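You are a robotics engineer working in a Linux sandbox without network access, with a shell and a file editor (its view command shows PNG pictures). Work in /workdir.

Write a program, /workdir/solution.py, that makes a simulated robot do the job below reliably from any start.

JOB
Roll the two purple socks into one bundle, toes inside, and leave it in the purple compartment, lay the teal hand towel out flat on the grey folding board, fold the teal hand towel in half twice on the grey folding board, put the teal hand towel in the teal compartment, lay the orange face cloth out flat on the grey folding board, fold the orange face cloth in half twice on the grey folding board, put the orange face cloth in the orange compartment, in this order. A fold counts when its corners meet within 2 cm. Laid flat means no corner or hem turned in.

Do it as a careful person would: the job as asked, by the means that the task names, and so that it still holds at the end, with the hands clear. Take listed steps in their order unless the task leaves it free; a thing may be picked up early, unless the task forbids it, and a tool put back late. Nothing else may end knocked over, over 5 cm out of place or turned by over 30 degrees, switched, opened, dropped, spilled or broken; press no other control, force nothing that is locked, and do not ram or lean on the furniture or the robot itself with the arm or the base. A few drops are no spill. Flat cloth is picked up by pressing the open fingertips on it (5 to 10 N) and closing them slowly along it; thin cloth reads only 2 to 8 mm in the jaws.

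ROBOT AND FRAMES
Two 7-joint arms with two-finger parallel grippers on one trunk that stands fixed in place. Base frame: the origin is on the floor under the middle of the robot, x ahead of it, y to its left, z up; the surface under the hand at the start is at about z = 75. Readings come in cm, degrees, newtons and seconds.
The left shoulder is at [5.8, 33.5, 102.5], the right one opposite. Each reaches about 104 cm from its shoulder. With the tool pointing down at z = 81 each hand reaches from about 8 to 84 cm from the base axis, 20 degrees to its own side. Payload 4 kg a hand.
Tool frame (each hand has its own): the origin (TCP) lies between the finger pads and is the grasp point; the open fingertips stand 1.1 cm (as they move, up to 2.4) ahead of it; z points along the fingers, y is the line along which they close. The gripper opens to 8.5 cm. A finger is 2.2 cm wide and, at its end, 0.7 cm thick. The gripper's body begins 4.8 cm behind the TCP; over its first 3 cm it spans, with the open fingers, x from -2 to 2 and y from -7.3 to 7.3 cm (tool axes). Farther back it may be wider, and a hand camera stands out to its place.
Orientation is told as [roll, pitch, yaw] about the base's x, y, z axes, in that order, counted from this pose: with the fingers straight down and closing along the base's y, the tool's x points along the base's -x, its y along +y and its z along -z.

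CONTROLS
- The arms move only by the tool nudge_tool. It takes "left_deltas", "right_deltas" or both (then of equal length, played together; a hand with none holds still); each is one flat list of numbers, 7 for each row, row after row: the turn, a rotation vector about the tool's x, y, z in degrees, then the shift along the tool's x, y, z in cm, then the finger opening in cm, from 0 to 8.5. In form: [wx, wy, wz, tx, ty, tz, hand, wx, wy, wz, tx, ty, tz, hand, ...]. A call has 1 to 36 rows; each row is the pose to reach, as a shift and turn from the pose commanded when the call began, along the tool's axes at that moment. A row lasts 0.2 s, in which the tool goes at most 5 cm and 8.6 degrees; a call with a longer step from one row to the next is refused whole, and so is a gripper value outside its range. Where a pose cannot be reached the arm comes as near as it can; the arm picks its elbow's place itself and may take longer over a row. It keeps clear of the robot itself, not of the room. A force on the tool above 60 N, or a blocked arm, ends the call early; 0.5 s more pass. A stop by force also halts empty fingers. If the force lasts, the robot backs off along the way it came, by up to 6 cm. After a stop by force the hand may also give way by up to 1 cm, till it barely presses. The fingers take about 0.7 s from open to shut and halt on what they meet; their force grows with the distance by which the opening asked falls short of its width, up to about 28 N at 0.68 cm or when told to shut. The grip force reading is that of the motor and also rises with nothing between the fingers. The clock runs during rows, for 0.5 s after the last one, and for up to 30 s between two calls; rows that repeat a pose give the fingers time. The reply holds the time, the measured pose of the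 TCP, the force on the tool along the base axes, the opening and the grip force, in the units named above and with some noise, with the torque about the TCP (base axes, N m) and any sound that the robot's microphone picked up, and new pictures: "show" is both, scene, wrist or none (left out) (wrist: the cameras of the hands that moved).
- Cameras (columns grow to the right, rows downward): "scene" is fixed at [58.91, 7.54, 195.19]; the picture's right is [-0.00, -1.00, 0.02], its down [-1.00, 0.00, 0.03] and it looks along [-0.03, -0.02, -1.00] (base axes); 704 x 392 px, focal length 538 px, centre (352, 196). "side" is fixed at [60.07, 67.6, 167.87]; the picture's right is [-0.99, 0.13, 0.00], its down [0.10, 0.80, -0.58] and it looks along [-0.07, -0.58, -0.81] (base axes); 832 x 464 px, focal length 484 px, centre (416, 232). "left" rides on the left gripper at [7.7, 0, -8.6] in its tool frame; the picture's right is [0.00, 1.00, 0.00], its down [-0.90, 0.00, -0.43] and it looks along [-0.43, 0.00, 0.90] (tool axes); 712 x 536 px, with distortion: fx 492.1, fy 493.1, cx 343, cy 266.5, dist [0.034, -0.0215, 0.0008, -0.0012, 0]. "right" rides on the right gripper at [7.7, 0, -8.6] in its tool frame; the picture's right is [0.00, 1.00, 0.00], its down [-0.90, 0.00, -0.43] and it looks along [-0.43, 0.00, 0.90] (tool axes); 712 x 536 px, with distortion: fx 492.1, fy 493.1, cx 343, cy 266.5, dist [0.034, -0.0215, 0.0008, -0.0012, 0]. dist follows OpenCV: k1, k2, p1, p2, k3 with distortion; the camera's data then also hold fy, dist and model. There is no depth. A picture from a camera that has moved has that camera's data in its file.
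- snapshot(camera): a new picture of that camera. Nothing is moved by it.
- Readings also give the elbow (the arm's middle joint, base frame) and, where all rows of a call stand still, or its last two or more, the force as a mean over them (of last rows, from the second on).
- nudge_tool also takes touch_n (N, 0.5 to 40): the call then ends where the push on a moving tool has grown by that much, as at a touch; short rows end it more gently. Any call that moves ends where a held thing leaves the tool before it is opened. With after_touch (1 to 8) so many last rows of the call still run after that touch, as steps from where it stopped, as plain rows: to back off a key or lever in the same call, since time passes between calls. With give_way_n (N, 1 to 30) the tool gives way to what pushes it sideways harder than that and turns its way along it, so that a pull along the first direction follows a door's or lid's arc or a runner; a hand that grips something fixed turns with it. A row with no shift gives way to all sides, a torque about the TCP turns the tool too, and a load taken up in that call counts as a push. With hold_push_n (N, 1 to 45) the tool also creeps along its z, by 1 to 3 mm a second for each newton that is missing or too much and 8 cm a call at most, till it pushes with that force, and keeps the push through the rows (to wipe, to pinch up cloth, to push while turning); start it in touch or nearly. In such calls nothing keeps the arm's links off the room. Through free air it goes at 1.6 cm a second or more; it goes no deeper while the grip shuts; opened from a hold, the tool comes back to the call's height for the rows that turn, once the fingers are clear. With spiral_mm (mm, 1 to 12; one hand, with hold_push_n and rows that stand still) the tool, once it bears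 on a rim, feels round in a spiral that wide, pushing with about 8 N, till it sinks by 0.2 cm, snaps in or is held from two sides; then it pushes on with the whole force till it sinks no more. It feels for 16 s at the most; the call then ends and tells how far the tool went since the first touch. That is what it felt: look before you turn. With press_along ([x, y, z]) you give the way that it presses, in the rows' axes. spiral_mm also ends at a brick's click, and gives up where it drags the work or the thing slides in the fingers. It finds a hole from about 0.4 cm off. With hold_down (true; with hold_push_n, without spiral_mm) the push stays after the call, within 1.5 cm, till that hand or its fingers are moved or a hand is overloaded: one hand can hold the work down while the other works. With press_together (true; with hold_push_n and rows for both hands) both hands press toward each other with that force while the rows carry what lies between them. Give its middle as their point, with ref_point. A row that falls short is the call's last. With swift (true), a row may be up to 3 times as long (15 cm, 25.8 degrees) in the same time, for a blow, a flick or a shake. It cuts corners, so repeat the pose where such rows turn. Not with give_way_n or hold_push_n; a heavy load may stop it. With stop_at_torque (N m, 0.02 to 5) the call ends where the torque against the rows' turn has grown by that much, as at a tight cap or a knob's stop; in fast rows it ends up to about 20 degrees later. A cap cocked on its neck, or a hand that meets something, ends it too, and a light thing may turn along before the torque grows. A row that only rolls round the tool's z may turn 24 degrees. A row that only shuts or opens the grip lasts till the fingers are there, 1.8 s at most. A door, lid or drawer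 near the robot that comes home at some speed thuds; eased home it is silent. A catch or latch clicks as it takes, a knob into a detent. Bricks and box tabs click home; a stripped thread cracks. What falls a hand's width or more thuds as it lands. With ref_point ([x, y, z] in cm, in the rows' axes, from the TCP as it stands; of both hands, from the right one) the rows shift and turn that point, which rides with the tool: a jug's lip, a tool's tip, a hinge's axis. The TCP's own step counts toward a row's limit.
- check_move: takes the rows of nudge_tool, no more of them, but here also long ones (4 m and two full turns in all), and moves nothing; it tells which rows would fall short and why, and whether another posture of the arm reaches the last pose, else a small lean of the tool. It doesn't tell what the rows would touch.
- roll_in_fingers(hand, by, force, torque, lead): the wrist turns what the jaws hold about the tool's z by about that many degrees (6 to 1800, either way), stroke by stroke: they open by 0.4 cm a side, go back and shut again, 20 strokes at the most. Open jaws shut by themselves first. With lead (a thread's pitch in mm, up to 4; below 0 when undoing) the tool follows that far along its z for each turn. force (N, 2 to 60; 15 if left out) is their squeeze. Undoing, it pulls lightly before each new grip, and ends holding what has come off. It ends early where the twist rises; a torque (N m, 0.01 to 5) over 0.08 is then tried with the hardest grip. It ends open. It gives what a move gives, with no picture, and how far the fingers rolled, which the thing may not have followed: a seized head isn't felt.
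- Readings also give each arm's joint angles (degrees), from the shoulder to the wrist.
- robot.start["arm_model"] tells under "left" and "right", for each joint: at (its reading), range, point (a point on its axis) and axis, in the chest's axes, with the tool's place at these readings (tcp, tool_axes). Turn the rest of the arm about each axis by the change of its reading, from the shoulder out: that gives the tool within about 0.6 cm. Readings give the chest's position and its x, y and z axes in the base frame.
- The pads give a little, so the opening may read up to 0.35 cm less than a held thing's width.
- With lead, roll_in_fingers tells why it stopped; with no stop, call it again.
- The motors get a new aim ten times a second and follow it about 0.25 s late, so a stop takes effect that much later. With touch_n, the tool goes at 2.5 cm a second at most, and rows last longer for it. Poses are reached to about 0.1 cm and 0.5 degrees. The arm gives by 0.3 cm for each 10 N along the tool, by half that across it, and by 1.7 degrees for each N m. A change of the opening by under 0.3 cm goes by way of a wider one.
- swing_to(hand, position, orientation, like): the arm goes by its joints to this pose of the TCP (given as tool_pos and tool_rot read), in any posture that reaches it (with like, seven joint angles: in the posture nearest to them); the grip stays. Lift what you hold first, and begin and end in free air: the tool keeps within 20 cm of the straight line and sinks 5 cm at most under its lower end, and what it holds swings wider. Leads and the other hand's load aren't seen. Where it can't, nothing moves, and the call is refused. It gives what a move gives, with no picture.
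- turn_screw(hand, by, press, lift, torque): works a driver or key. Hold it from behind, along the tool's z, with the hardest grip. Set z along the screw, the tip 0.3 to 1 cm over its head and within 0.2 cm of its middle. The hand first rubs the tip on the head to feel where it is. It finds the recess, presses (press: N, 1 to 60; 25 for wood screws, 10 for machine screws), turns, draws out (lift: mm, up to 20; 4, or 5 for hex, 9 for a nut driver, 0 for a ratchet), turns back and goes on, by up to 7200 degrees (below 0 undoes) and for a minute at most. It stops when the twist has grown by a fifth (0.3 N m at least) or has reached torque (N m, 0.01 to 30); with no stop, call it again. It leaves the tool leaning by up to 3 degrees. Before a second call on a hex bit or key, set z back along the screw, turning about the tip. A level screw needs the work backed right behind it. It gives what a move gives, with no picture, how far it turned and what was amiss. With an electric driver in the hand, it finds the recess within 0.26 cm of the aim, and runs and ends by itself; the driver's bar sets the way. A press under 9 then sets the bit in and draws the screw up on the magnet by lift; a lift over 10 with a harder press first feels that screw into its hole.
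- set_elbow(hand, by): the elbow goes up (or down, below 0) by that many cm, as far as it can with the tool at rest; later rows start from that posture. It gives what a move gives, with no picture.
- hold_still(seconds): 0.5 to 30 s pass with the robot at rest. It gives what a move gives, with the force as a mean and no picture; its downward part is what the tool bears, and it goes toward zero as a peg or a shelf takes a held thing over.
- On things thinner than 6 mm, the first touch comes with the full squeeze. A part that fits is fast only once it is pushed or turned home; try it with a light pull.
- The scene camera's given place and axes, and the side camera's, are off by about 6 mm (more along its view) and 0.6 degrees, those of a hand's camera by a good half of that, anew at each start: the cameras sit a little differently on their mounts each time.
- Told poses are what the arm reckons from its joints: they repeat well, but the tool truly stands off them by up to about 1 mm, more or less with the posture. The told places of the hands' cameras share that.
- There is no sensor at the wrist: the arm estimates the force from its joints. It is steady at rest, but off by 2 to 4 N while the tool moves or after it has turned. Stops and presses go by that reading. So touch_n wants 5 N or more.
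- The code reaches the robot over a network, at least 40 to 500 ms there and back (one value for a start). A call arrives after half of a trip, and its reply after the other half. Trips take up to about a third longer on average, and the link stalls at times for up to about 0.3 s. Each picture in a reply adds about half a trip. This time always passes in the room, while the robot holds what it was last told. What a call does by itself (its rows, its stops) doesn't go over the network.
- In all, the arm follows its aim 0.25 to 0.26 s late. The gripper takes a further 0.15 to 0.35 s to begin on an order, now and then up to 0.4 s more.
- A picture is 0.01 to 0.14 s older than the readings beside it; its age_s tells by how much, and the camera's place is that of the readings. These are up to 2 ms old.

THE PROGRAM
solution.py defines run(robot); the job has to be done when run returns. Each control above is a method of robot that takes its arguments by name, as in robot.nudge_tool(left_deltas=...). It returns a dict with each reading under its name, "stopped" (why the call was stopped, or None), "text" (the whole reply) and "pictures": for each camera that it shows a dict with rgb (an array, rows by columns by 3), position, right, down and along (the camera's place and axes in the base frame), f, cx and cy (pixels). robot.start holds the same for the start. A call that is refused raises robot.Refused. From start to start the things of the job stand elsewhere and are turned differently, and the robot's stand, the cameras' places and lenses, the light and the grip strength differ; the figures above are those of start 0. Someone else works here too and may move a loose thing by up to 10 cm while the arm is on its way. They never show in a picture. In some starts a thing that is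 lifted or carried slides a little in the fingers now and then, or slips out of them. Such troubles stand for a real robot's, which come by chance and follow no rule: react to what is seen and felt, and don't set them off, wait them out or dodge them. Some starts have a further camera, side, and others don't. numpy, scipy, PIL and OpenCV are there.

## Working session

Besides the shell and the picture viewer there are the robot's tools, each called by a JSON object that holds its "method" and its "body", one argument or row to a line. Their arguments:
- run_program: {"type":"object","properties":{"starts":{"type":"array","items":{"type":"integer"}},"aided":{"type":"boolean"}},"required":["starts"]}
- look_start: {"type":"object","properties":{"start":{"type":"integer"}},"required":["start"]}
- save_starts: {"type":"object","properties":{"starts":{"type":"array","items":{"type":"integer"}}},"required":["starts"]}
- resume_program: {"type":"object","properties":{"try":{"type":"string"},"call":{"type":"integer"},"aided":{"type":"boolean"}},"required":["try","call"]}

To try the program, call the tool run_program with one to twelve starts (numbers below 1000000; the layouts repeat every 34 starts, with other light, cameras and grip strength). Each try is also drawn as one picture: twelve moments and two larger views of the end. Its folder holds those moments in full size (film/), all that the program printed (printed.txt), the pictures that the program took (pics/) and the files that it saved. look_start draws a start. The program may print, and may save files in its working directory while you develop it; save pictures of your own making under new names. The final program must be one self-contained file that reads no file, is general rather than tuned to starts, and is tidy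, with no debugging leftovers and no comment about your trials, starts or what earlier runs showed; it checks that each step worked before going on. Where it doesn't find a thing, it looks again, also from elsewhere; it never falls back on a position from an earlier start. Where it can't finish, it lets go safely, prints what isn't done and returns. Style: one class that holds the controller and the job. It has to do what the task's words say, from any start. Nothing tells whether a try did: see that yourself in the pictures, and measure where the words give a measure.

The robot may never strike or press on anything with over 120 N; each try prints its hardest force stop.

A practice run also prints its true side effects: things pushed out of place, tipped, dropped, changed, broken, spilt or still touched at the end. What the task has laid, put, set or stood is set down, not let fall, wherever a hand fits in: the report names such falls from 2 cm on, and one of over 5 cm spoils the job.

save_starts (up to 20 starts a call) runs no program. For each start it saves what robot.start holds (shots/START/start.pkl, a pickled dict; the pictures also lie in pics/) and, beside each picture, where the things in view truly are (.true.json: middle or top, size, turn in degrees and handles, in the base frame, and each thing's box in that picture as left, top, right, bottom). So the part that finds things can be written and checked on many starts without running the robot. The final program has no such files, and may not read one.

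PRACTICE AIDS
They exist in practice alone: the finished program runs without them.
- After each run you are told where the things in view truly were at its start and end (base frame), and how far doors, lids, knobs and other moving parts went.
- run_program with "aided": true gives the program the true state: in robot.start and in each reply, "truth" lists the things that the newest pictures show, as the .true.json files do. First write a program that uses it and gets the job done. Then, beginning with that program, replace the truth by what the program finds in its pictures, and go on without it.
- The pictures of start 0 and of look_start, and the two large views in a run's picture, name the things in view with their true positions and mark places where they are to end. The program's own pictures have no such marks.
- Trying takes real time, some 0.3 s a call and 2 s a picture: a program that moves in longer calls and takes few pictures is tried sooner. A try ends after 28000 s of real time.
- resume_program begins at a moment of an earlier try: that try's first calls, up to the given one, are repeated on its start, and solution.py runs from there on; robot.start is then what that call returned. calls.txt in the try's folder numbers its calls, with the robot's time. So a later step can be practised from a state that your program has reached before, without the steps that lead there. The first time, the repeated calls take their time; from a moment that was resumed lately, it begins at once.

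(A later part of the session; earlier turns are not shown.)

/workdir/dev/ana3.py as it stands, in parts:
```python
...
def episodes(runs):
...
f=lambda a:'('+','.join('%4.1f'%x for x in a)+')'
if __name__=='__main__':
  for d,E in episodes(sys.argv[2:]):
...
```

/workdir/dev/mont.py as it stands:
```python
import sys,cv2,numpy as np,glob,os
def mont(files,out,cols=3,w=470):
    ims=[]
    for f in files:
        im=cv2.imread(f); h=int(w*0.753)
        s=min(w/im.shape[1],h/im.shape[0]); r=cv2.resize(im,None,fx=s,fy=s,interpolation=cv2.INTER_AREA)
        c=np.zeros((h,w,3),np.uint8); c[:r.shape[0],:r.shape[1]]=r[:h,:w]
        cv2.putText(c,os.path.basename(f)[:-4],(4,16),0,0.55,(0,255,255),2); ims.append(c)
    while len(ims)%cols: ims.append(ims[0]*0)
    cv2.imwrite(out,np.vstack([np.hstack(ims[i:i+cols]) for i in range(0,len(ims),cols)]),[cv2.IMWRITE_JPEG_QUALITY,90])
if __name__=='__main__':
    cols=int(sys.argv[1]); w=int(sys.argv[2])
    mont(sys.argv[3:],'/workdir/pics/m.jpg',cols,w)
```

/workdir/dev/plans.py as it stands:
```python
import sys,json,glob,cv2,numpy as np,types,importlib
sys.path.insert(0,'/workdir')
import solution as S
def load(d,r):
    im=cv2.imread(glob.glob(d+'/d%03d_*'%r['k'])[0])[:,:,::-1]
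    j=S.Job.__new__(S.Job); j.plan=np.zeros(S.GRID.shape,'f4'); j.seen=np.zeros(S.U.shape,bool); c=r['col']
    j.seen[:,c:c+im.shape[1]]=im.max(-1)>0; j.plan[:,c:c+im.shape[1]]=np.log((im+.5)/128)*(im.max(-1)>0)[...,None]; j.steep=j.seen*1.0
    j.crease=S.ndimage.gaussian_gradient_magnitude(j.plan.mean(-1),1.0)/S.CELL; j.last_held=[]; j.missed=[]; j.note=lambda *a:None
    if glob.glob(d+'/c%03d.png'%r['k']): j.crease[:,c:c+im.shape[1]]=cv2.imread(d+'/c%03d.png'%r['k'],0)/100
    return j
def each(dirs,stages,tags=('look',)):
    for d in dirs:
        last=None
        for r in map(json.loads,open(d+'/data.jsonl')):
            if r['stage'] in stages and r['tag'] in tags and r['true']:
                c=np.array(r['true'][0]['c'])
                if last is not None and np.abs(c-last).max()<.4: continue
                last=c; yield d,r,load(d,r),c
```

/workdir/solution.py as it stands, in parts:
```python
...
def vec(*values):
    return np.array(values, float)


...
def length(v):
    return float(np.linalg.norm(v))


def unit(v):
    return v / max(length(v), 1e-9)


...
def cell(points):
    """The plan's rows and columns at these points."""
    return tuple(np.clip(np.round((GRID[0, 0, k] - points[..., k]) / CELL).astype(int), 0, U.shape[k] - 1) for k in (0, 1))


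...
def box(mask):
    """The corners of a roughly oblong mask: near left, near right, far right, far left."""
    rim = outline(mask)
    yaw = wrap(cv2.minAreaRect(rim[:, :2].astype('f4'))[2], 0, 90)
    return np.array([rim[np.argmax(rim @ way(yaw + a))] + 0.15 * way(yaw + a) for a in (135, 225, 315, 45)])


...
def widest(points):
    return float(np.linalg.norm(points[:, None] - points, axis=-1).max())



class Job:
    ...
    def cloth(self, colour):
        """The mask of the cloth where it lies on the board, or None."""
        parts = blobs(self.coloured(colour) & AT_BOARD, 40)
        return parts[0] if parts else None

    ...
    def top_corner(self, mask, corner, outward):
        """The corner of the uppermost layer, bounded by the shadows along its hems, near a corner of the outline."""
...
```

```bash
cd /workdir/dev; cat > ana4.py <<'E'
from ana3 import *
rows=[]
for d,E in episodes(sys.argv[1:]):
    T=[x for x in E if x['stage']=='f1']; g=[x for x in T if x['tag']=='pinched']; p=[x for x in T if x['tag']=='put']; l=[x for x in T if x['tag']=='look']
    if not (g and p and l): continue
    g,p,l=g[0],p[0],l[0]; b=E[0]['c']
    for h,a,n in(('left',2,3),('right',1,0)):
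        t0,t1=(np.array(x['tips'][h])*[1,1,0] for x in(g,p))
        rows.append((l['c'][a][0]-t1[0],d[-2:]+E[0]['what'][0]+'%03d'%E[0]['k']+h[0],'o%.2f %.2f'%(g['opening'][h],p['opening'][h]),'flat'+f(b[a]-t0),'pinched'+f(g['c'][a]-t0),'put'+f(p['c'][a]-t1),'end'+f(l['c'][a]-t1),'tip-base'+f((t1-b[n])[:2]),'base moved'+f((l['c'][n]-b[n])[:2])))
for r in sorted(rows): print(*r[1:])
E
python3 ana4.py 011
```

```text
41o048l o0.56 0.41 flat( 2.1, 2.5, 0.5) pinched(-0.1, 0.8, 1.4) put(-0.2, 0.8, 1.9) end(-6.0, 0.9,-0.9) tip-base( 2.3,-1.8) base moved( 0.5, 0.3)
40t011l o0.44 0.35 flat( 2.4, 1.9, 0.4) pinched( 0.2, 1.2, 1.7) put( 0.0, 1.2, 2.3) end(-5.8, 0.9, 0.3) tip-base( 1.7,-2.5) base moved( 0.0, 0.0)
42t013l o0.36 0.36 flat( 2.2, 2.1, 0.5) pinched(-0.0, 1.3, 1.5) put(-0.1, 1.2, 2.3) end(-5.3, 0.9, 0.7) tip-base( 1.4,-2.2) base moved(-0.1, 0.0)
41o048r o0.83 0.59 flat( 2.2,-1.7, 0.3) pinched( 0.4,-1.8, 0.1) put( 0.7,-1.3, 0.7) end(-4.8,-1.6, 0.5) tip-base( 1.4, 1.5) base moved( 0.5,-0.5)
42t013r o0.41 0.41 flat( 2.3,-1.8, 0.3) pinched( 0.1,-1.2, 0.2) put( 0.2,-1.2, 0.7) end(-4.7,-1.9, 0.9) tip-base( 1.8, 0.5) base moved( 0.9,-0.5)
47o042l o0.68 0.27 flat( 2.3, 2.1, 0.7) pinched(-0.1, 0.5, 1.3) put(-0.0, 0.4, 1.9) end(-4.0, 2.1, 0.3) tip-base( 1.5,-2.1) base moved(-0.1, 0.2)
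53t015r o0.41 0.41 flat( 2.4,-2.6, 0.3) pinched(-0.0,-2.4, 0.1) put( 0.0,-2.4, 0.6) end(-3.7,-1.6, 1.4) tip-base( 1.4, 1.1) base moved(-0.2, 0.1)
45o040l o0.36 0.36 flat( 2.1, 2.2, 0.3) pinched(-0.1, 1.4, 0.8) put(-0.1, 1.3, 1.5) end(-3.7, 1.0, 0.3) tip-base( 1.5,-2.6) base moved( 0.9, 0.6)
47t014l o0.42 0.42 flat( 2.4, 2.1, 0.3) pinched(-0.0, 1.8, 0.2) put( 0.1, 1.7, 0.7) end(-3.5, 1.4, 1.6) tip-base( 1.7,-2.6) base moved(-0.7, 0.0)
43t029r o0.43 0.43 flat( 2.4,-2.3, 0.3) pinched( 0.0,-1.9, 0.2) put(-0.0,-1.8, 0.8) end(-3.4,-1.7, 1.6) tip-base( 1.3, 0.8) base moved(-0.5, 0.1)
53o052r o0.48 0.43 flat( 2.4,-2.7, 0.3) pinched( 0.3,-2.5, 0.6) put( 0.3,-2.4, 1.5) end(-3.3,-1.9, 2.0) tip-base( 1.5, 0.9) base moved(-0.4, 0.0)
46o074l o0.66 0.31 flat( 2.1, 2.0, 0.3) pinched( 0.2, 1.7, 0.2) put( 0.0, 1.8, 0.8) end(-3.2, 1.3, 1.8) tip-base( 2.2,-1.9) base moved(-0.1, 0.1)
52t037r o0.68 0.68 flat( 2.4,-2.2, 0.3) pinched( 0.1,-1.7, 0.2) put( 0.1,-1.7, 0.8) end(-3.1,-0.7, 1.8) tip-base( 0.7, 1.0) base moved(-0.5,-0.2)
52o059r o0.49 0.49 flat( 2.9,-1.9, 0.3) pinched( 0.3,-1.9, 0.3) put( 0.3,-1.9, 0.8) end(-3.1,-1.6, 1.9) tip-base( 1.2, 0.9) base moved(-0.1, 0.0)
48o066r o0.36 0.36 flat( 2.5,-2.2, 0.3) pinched( 0.0,-1.1, 1.5) put(-0.1,-1.1, 1.9) end(-3.0,-1.4, 2.0) tip-base( 1.2, 1.0) base moved(-0.8, 0.1)
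45o040r o0.31 0.31 flat( 2.2,-2.4, 0.3) pinched( 0.3,-2.2, 0.1) put( 0.2,-2.2, 0.6) end(-2.9,-2.1, 2.4) tip-base( 1.6, 0.7) base moved(-0.9,-0.1)
48o066l o0.43 0.49 flat( 2.4, 1.9, 0.3) pinched( 0.2, 1.4, 0.2) put( 0.3, 1.4, 0.8) end(-2.9, 1.5, 0.9) tip-base( 1.2,-2.6) base moved( 1.3, 0.4)
41o068l o0.56 0.56 flat( 2.6, 2.0, 0.3) pinched(-0.1, 1.6, 1.0) put(-0.2, 1.5, 1.4) end(-2.9, 1.5, 1.3) tip-base( 1.8,-2.2) base moved(-0.1, 0.0)
44t012r o0.44 0.44 flat( 2.4,-2.0, 0.7) pinched( 0.1,-1.9, 1.1) put( 0.0,-1.9, 1.7) end(-2.8,-1.9, 1.6) tip-base( 0.9, 0.4) base moved(-0.9,-0.2)
47t014r o0.30 0.27 flat( 2.2,-1.8, 0.3) pinched( 0.1,-1.2, 0.1) put( 0.1,-1.3, 0.6) end(-2.7,-1.3, 1.4) tip-base( 1.4, 0.3) base moved( 1.0,-0.7)
53o052l o0.80 0.80 flat( 1.8, 2.2, 0.3) pinched( 0.1, 1.5, 1.3) put( 0.1, 1.5, 1.7) end(-2.7, 1.9, 0.8) tip-base( 1.0,-3.4) base moved(-0.1, 0.1)
43t015r o0.41 0.41 flat( 2.1,-2.7, 0.5) pinched( 0.1,-1.0, 1.7) put(-0.0,-1.0, 2.2) end(-2.7,-1.9, 1.7) tip-base( 1.1, 0.5) base moved(-1.1,-0.2)
44o037l o0.80 0.48 flat( 1.8, 2.2, 0.3) pinched(-0.4, 0.9, 0.9) put(-0.2, 0.8, 1.0) end(-2.6, 1.3, 1.3) tip-base( 1.4,-2.0) base moved(-0.1, 0.0)
40t011r o0.40 0.40 flat( 2.4,-1.7, 0.3) pinched( 0.0,-1.1, 0.1) put( 0.1,-1.1, 0.7) end(-2.4,-0.1, 2.0) tip-base( 1.1, 0.2) base moved( 0.2,-0.4)
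48t013l o0.49 0.49 flat( 2.2, 2.2, 0.3) pinched(-0.1, 1.0, 1.4) put(-0.1, 1.0, 2.2) end(-2.4, 1.0, 1.3) tip-base( 1.4,-1.5) base moved(-0.1, 0.1)
52o059l o0.49 0.24 flat( 2.1, 2.2, 0.3) pinched(-0.1, 1.0, 0.8) put(-0.0, 1.1, 1.6) end(-2.4, 1.9, 1.1) tip-base( 1.1,-2.7) base moved(-0.4,-0.1)
42t031l o0.77 0.24 flat( 2.0, 2.1, 0.8) pinched(-0.1, 1.5, 1.6) put(-0.0, 1.5, 2.3) end(-2.1, 1.3, 1.4) tip-base( 0.8,-2.6) base moved(-0.6, 0.1)
47o042r o0.34 0.23 flat( 2.0,-1.8, 0.3) pinched(-0.1,-0.6, 0.7) put(-0.0,-0.6, 1.3) end(-2.1,-1.2, 1.2) tip-base( 1.6, 1.1) base moved(-0.1,-0.1)
43o055l o0.43 0.49 flat( 2.2, 1.9, 0.3) pinched( 0.1, 1.5, 0.1) put( 0.2, 1.5, 0.5) end(-2.1, 1.4, 2.3) tip-base( 1.4,-2.1) base moved( 1.1, 0.6)
53t015l o0.32 0.28 flat( 1.9, 1.7, 0.9) pinched( 0.1, 1.7, 1.4) put( 0.1, 1.7, 1.9) end(-2.0, 1.4, 1.1) tip-base( 0.9,-2.2) base moved(-0.1, 0.0)
40o060r o0.35 0.35 flat( 2.7,-1.3, 0.3) pinched( 0.2,-1.5, 0.4) put( 0.1,-1.5, 1.2) end(-2.0,-1.3, 1.9) tip-base( 1.4, 0.6) base moved( 0.3,-0.1)
42o071l o0.43 0.43 flat( 2.1, 2.4, 0.5) pinched(-0.0, 1.6, 0.2) put(-0.0, 1.6, 0.6) end(-2.0, 1.2, 2.5) tip-base( 1.2,-2.7) base moved(-0.2, 0.2)
40o060l o0.35 0.29 flat( 2.0, 2.3, 0.6) pinched(-0.1, 1.1, 0.7) put(-0.2, 1.1, 1.3) end(-1.9, 1.9, 1.1) tip-base( 1.2,-2.3) base moved(-0.4, 0.1)
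42o086l o0.53 0.24 flat( 2.4, 2.3, 0.5) pinched(-0.1, 1.3, 1.1) put(-0.1, 1.3, 1.9) end(-1.9, 1.7, 1.2) tip-base( 1.4,-2.0) base moved(-0.4, 0.5)
43t015l o0.49 0.43 flat( 2.4, 1.7, 0.3) pinched( 0.1, 0.8, 1.8) put( 0.0, 0.7, 2.4) end(-1.9, 1.3, 1.3) tip-base( 1.3,-2.8) base moved(-0.2,-0.1)
42o071r o0.65 0.65 flat( 2.6,-1.5, 0.5) pinched( 0.1,-1.2, 1.3) put( 0.1,-1.3, 1.7) end(-1.9,-1.1, 1.2) tip-base( 1.3, 0.2) base moved(-0.8,-0.5)
43t029l o0.51 0.27 flat( 2.3, 1.7, 0.3) pinched( 0.1, 1.4, 1.4) put( 0.1, 1.4, 1.9) end(-1.8, 1.3, 1.3) tip-base( 1.2,-2.5) base moved(-0.6,-0.1)
46t021r o0.51 0.31 flat( 1.9,-1.9, 0.3) pinched(-0.3,-1.5, 1.1) put(-0.2,-1.5, 1.6) end(-1.8,-1.2, 1.3) tip-base( 1.7, 0.3) base moved(-0.3,-0.3)
44t012l o0.32 0.32 flat( 2.3, 1.8, 0.4) pinched(-0.0, 1.1, 1.5) put( 0.0, 1.1, 2.1) end(-1.8, 1.7, 1.4) tip-base( 1.6,-2.4) base moved(-0.5,-0.1)
44o037r o0.48 0.48 flat( 2.7,-1.5, 0.7) pinched( 0.2,-1.9, 0.5) put( 0.2,-1.9, 0.8) end(-1.8,-1.9, 2.0) tip-base( 1.3, 1.3) base moved( 0.1,-0.1)
46o074r o0.59 0.23 flat( 1.9,-1.9, 0.6) pinched(-0.2,-0.9, 0.6) put( 0.0,-0.8, 1.5) end(-1.8,-1.9, 2.0) tip-base( 1.7, 1.2) base moved(-0.4,-0.0)
40t031l o0.24 0.24 flat( 2.1, 2.2, 0.6) pinched(-0.1, 1.5, 1.4) put(-0.1, 1.5, 1.9) end(-1.7, 1.5, 1.4) tip-base( 1.2,-2.1) base moved(-0.7, 0.3)
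48t013r o0.40 0.40 flat( 2.2,-1.9, 0.7) pinched( 0.1,-1.6, 2.1) put( 0.1,-1.6, 2.7) end(-1.7,-1.3, 2.0) tip-base( 1.0, 1.4) base moved( 0.0, 0.0)
48t037r o0.43 0.43 flat( 2.4,-2.0, 0.3) pinched( 0.0,-1.5, 0.1) put( 0.1,-1.5, 0.6) end(-1.7,-1.4, 2.3) tip-base( 1.1, 1.4) base moved( 0.2,-0.3)
45t014r o0.43 0.48 flat( 1.8,-2.3, 0.5) pinched(-0.2,-0.9, 1.2) put(-0.1,-1.1, 1.8) end(-1.7,-1.4, 1.6) tip-base( 1.1, 1.0) base moved(-0.6,-0.5)
45o055l o0.31 0.31 flat( 2.1, 2.3, 0.5) pinched(-0.1, 1.4, 0.3) put(-0.1, 1.4, 1.2) end(-1.7, 1.3, 2.9) tip-base( 2.2,-1.9) base moved(-0.4,-0.1)
41t025l o0.24 0.24 flat( 2.5, 1.9, 0.3) pinched( 0.1, 0.9, 1.6) put( 0.0, 0.9, 2.2) end(-1.6, 1.0, 2.3) tip-base( 1.9,-2.9) base moved(-1.2,-0.5)
48t037l o0.29 0.29 flat( 2.3, 1.8, 0.8) pinched( 0.1, 1.5, 1.6) put( 0.1, 1.5, 2.2) end(-1.5, 1.5, 1.5) tip-base( 0.8,-2.0) base moved(-0.6,-0.0)
43o055r o0.76 0.41 flat( 2.2,-2.3, 0.3) pinched(-0.3,-1.3, 1.1) put(-0.2,-1.0, 1.3) end(-1.4,-2.2, 1.3) tip-base( 1.2, 1.3) base moved(-0.1, 0.0)
45t014l o0.36 0.31 flat( 2.2, 1.8, 0.3) pinched( 0.5, 1.4, 0.1) put( 0.5, 1.3, 0.6) end(-1.4, 1.5, 2.1) tip-base( 1.3,-2.4) base moved(-0.3,-0.0)
41o068r o0.48 0.44 flat( 1.9,-2.2, 0.5) pinched( 0.0,-1.4, 0.1) put( 0.1,-1.4, 0.4) end(-1.3,-1.7, 2.2) tip-base( 1.2, 1.2) base moved(-0.9, 0.3)
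42o086r o0.29 0.29 flat( 2.3,-2.0, 0.3) pinched( 0.0,-1.3, 0.1) put( 0.1,-1.3, 0.5) end(-1.2,-1.6, 2.2) tip-base( 1.5, 0.5) base moved( 0.3,-0.6)
41t025r o0.53 0.27 flat( 1.9,-2.2, 0.4) pinched( 0.2,-1.4, 0.1) put(-0.1,-1.5, 0.7) end(-1.1,-2.1, 1.1) tip-base( 1.3, 0.5) base moved( 0.0, 0.0)
52t037l o0.35 0.27 flat( 2.4, 1.7, 0.3) pinched( 0.1, 1.1, 1.4) put( 0.1, 1.2, 1.9) end(-0.9, 1.9, 1.8) tip-base( 1.2,-2.1) base moved(-0.2, 0.2)
46t021l o0.20 0.16 flat( 1.9, 1.9, 1.1) pinched(-0.1, 1.4, 0.8) put(-0.1, 1.4, 1.2) end(-0.8, 1.9, 1.6) tip-base( 1.9,-2.6) base moved(-0.3,-0.2)
40t031r o0.33 0.29 flat( 3.0,-1.3, 0.3) pinched( 0.1,-0.3, 0.3) put( 0.1,-0.3, 0.6) end(-0.7,-0.7, 2.5) tip-base( 1.7, 0.6) base moved(-0.2, 0.1)
42t031r o0.41 0.43 flat( 2.1,-1.8, 0.7) pinched( 0.1,-1.3, 1.8) put( 0.0,-1.2, 2.0) end(-0.6,-1.3, 1.6) tip-base( 1.3, 0.4) base moved(-0.3, 0.0)
45o055r o0.12 0.07 flat( 2.4,-2.0, 0.3) pinched( 0.0,-0.8, 0.3) put(14.7,11.0, 0.7) end(13.8,11.1, 0.8) tip-base( 1.8, 1.5) base moved(-0.1, 0.0)
```

```bash
cd /workdir/runs; ls 011_start41/d04[89]* 011_start41/d05[0-4]* 011_start42/d01[3-9]*; grep -A12 "FLAT teal" 011_start42/log.txt | head -24 | cut -c1-230; python3 ../dev/mont.py 3 520 011_start42/d013* 011_start42/d01[4-8]*
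```

```text
011_start41/d048_flatlook.png
011_start41/d049_f1pinched_right.jpg
011_start41/d050_f1pinched_left.jpg
011_start41/d051_f1put_right.jpg
011_start41/d052_f1put_left.jpg
011_start41/d053_f1look.png
011_start41/d054_f1look.png
011_start42/d013_flatlook.png
011_start42/d014_f1pinched_right.jpg
011_start42/d015_f1pinched_left.jpg
011_start42/d016_f1put_right.jpg
011_start42/d017_f1put_left.jpg
011_start42/d018_f1look.png
011_start42/d019_f1look.png
[330.4 2863 #109] FLAT teal P {'lead': 0.5, 'second': {'depth': 3.0, 'cant': 8, 'short': 1.6, 'aside': 3.5}, 'push': 2, 'spot': 2, 'stow': {'depth': 2.4, 'width': 8.5, 'push': 5, 'open': 5.5}, 'accept': 4}
[332.9 2868 #110]  . nudge swift,show 7 l [10.5 18.8  9.7] F [1 1 1] o3.55 j -1,58,-25,52,9,73,71 7 r [  9.6 -18.9   9.7] F [ 2 -1 -1] o3.65 j -7,60,-37,53,20,75,71
[334.8 2871 #111]  . nudge  4 l [10.4 18.8  3.1] F [ 0 -1 -1] o3.55 j -1,62,-24,56,10,65,71 4 r [  9.6 -18.8   3. ] F [ 2 -2  1] o3.65 j -8,65,-37,56,23,67,70
[338.0 2886 #112]  . nudge hold_push_n,show 13 l [ 9.  18.5  2.7] F [ 6 -1  7] o0.36 j -2,60,-24,62,10,60,70 13 r [  8.1 -18.4   3.2] F [6 3 9] o0.41 j -9,62,-38,62,23,63,69
[338.0 2886 #112] NOTE pinched
[338.0 2886 #112] TRUE pinched d15 [[8.8, 19.3, 1.5], [-13.4, 19.5, 0.9], [-13.1, -20.1, 0.7], [8.0, -19.1, 0.2]] open 0.95 top 1.6
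[341.9 2907 #113]  . nudge show 15 l [-12.   17.8   3.5] F [ 3 -1  3] o0.36 j -3,39,-26,111,9,29,61 15 r [-12.4 -19.6   3.6] F [ 3  5 11] o0.41 j -18,41,-38,113,24,31,59
[341.9 2907 #113] NOTE put
[341.9 2907 #113] TRUE put d17 [[-12.1, 18.6, 2.3], [-13.5, 19.5, 0.5], [-13.3, -20.1, 0.1], [-12.2, -20.2, 0.7]] open 0.44 top 2.3
[344.2 2917 #114]  . nudge  7 l [-13.9  17.8   9.2] F [1 0 0] o3.65 j -6,31,-30,112,6,37,62 7 r [-14.4 -19.7   9.2] F [2 0 0] o3.60 j -23,34,-44,113,19,39,61
[345.9 2921 #115]  . nudge swift,show 5 l [-11.5  21.   25. ] F [ 1  0 -2] o8.52 j -32,21,-44,99,-11,60,84 5 r [-12.3 -21.7  24.9] F [-1  0  2] o8.52 j -48,29,-64,98,1,63,79
[345.9 2921 #115] TRUE look d18 [[-17.3, 18.2, 0.7], [-13.5, 19.5, 0.5], [-13.3, -20.1, 0.3], [-17.1, -20.9, 0.9]] open 0.55 top 2.2
[345.9 2921 #115] NOTE first [-13.6  17.8 -17.7  18.1 -14.3 -19.9 -17.4 -21.1] 4.123611637406987
--
[606.8 4166 #202] FLAT teal P {'lead': 1.0, 'second': {'depth': 3.6, 'cant': 8, 'short': 1.6, 'aside': 5.5}, 'push': 2, 'spot': 2, 'stow': {'depth': 3.2, 'width': 8.5, 'push': 5, 'open': 4}, 'accept': 4}
[609.4 4171 #203]  . nudge swift,show 7 l [ 7.6 19.5  9.7] F [0 0 0] o3.60 j 2,51,-12,62,-3,67,76 7 r [  8.  -18.    9.7] F [ 2 -2 -1] o3.67 j -7,57,-35,57,17,72,72
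[611.4 4174 #204]  . nudge  4 l [ 7.7 19.5  3. ] F [0 1 1] o3.60 j 1,56,-12,66,-2,59,77 4 r [  8.  -17.9   3. ] F [ 1 -1  0] o3.67 j -7,62,-35,61,20,64,71
[614.6 4187 #205]  . nudge hold_push_n,show 13 l [ 6.4 19.3  2.9] F [6 1 6] o0.77 j 1,54,-12,70,-2,55,77 13 r [  6.6 -17.7   3.1] F [6 0 8] o0.41 j -8,60,-35,66,19,61,70
[614.6 4187 #205] NOTE pinched
[614.6 4187 #205] TRUE pinched d33 [[-15.4, -19.3, 1.0], [6.5, -18.5, 1.8], [6.1, 20.2, 1.6], [-14.7, 19.5, 2.0]] open 0.93 top 2.1
[618.5 4205 #206]  . nudge show 15 l [-13.8  17.5   3.5] F [1 1 4] o0.24 j 4,35,-16,115,-4,26,71 15 r [-14.  -19.4   3.3] F [ 2 -1  5] o0.43 j -16,40,-35,116,20,29,62
[618.5 4205 #206] NOTE put
[618.5 4205 #206] TRUE put d35 [[-15.4, -19.4, 0.8], [-14.0, -20.1, 2.0], [-13.9, 18.5, 2.3], [-15.2, 19.6, 1.5]] open 0.5 top 2.3
[620.9 4213 #207]  . nudge  7 l [-15.7  17.3   9.3] F [0 0 0] o3.65 j 3,26,-18,115,-5,35,70 7 r [-15.8 -19.6   9.1] F [ 0  0 -1] o3.65 j -22,32,-42,116,15,37,64
```

View /workdir/pics/m.jpg

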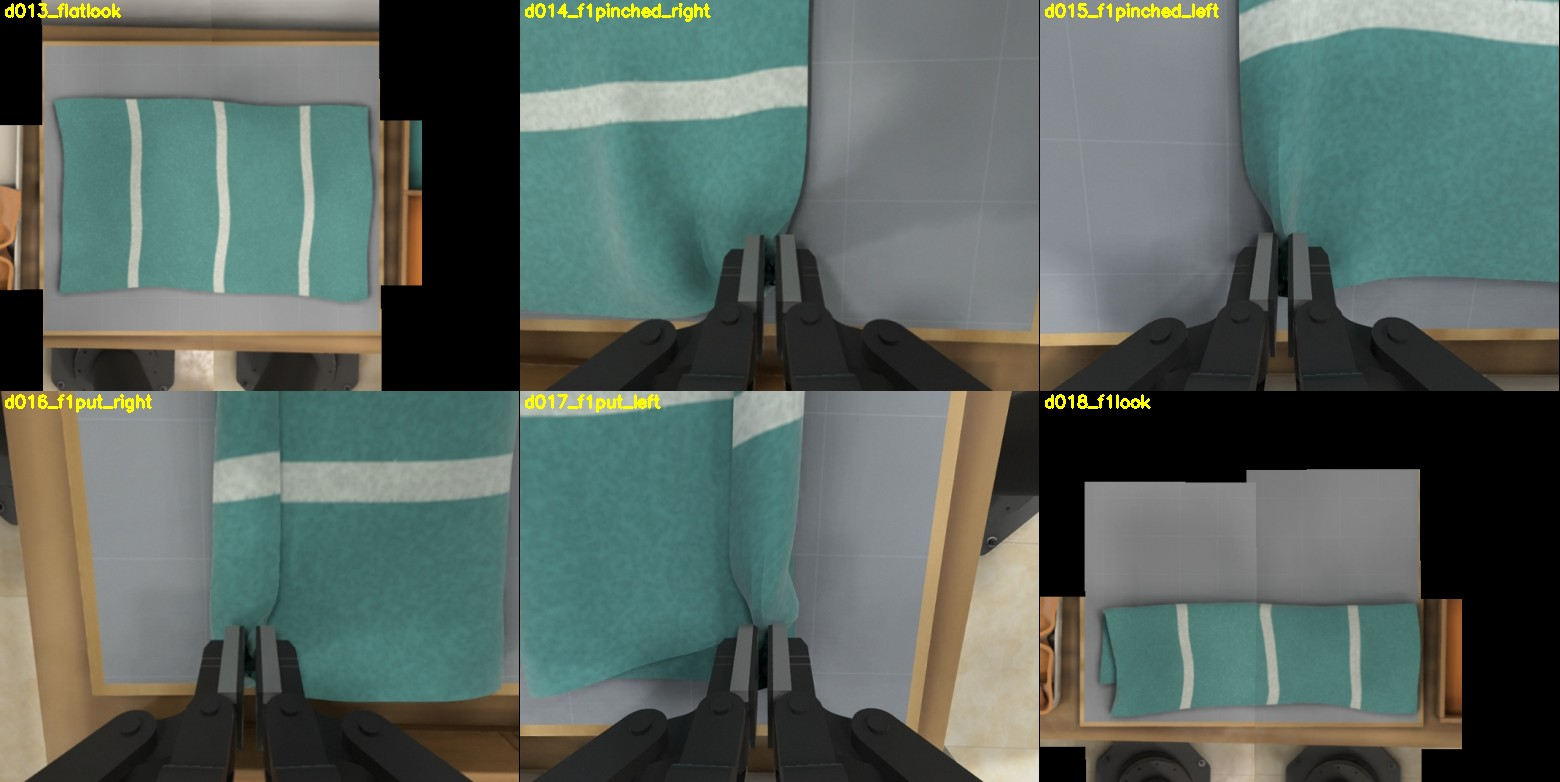

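```bash
cd /workdir/dev; cat > t_top2.py <<'E'
"""crops around pile corners with truth -> /tmp/top.pkl"""
from plans import *
from solution import *
from ana3 import episodes
import pickle
out=[]
for d,E in episodes(sys.argv[1:]):
    last={}
    for r in E[1:]:
        if 'col' not in r or r['tag']=='moved' or r['stage'] not in('f1','f2'): continue
        j=load(d,r); m=j.cloth(r['what']); c=r['c']
        if m is None: continue
        for side,ids in ((1,[3,2]),(-1,[0,1])) if r['stage']=='f1' else ((-1,[0,1,2,3]),):
            T=c[ids]
            if widest(T*[1,1,0])>7 or (side,r['stage']) in last and np.abs(last[side,r['stage']]-T).max()<.3: continue
            last[side,r['stage']]=T; i0,j0=cell(T.mean(0)+vec(9,9 if side<0 else 5,0)); sl=np.s_[i0:i0+140,j0:j0+140]
            out.append(dict(name=d[-2:]+r['what'][0]+'%d'%r['k']+'lr'[side<0],side=side,T=T,plan=j.plan[sl],crease=j.crease[sl],mask=m[sl],sl=sl,stage=r['stage'],est=j.top_corner(m,box(m)[int(side<0)],unit(vec(-1,side,0)))))
pickle.dump(out,open('/tmp/top.pkl','wb')); e=np.array([length((o['est']-o['T'][-1])[:2]) for o in out]); print(len(out),np.percentile(e,[50,75,90]))
E
cat > show_top.py <<'E'
import pickle,sys,cv2,numpy as np
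def show(O,cols=8,w=190):
    ims=[]
    for o in O:
        im=np.clip(np.exp(o['plan']*1.6)*190,0,255).astype('u1')[...,::-1]; im=cv2.resize(im,None,fx=2,fy=2,interpolation=cv2.INTER_CUBIC)
        px=lambda p:(int(((64-p[1])*10-o['sl'][1].start)*2+1),int(((24-p[0])*10-o['sl'][0].start)*2+1))
        for p,k in zip(o['T'],[(0,0,255),(255,0,255)] if len(o['T'])==2 else [(0,0,255),(0,255,0),(255,0,0),(255,0,255)]): cv2.circle(im,px(p),2,k,-1)
        cv2.drawMarker(im,px(o['est']),(0,255,255),cv2.MARKER_TILTED_CROSS,7,1)
        im=im[70:70+w,(70 if o['side']<0 else 20):][:,:w]; im=np.ascontiguousarray(cv2.copyMakeBorder(im,0,w-im.shape[0],0,w-im.shape[1],0)); cv2.putText(im,o['name'],(2,12),0,.45,(0,255,255),1); ims.append(im)
    while len(ims)%cols: ims.append(ims[0]*0)
    cv2.imwrite('/workdir/pics/m.jpg',np.vstack([np.hstack(ims[i:i+cols]) for i in range(0,len(ims),cols)]),[1,93])
if __name__=='__main__':
    O=pickle.load(open('/tmp/top.pkl','rb')); show([o for o in O if np.linalg.norm((o['est']-o['T'][-1])[:2])>.9][:40])
E
python3 t_top2.py 011; python3 show_top.py
```

```text
190 [ 0.3  0.4  0.7]
```

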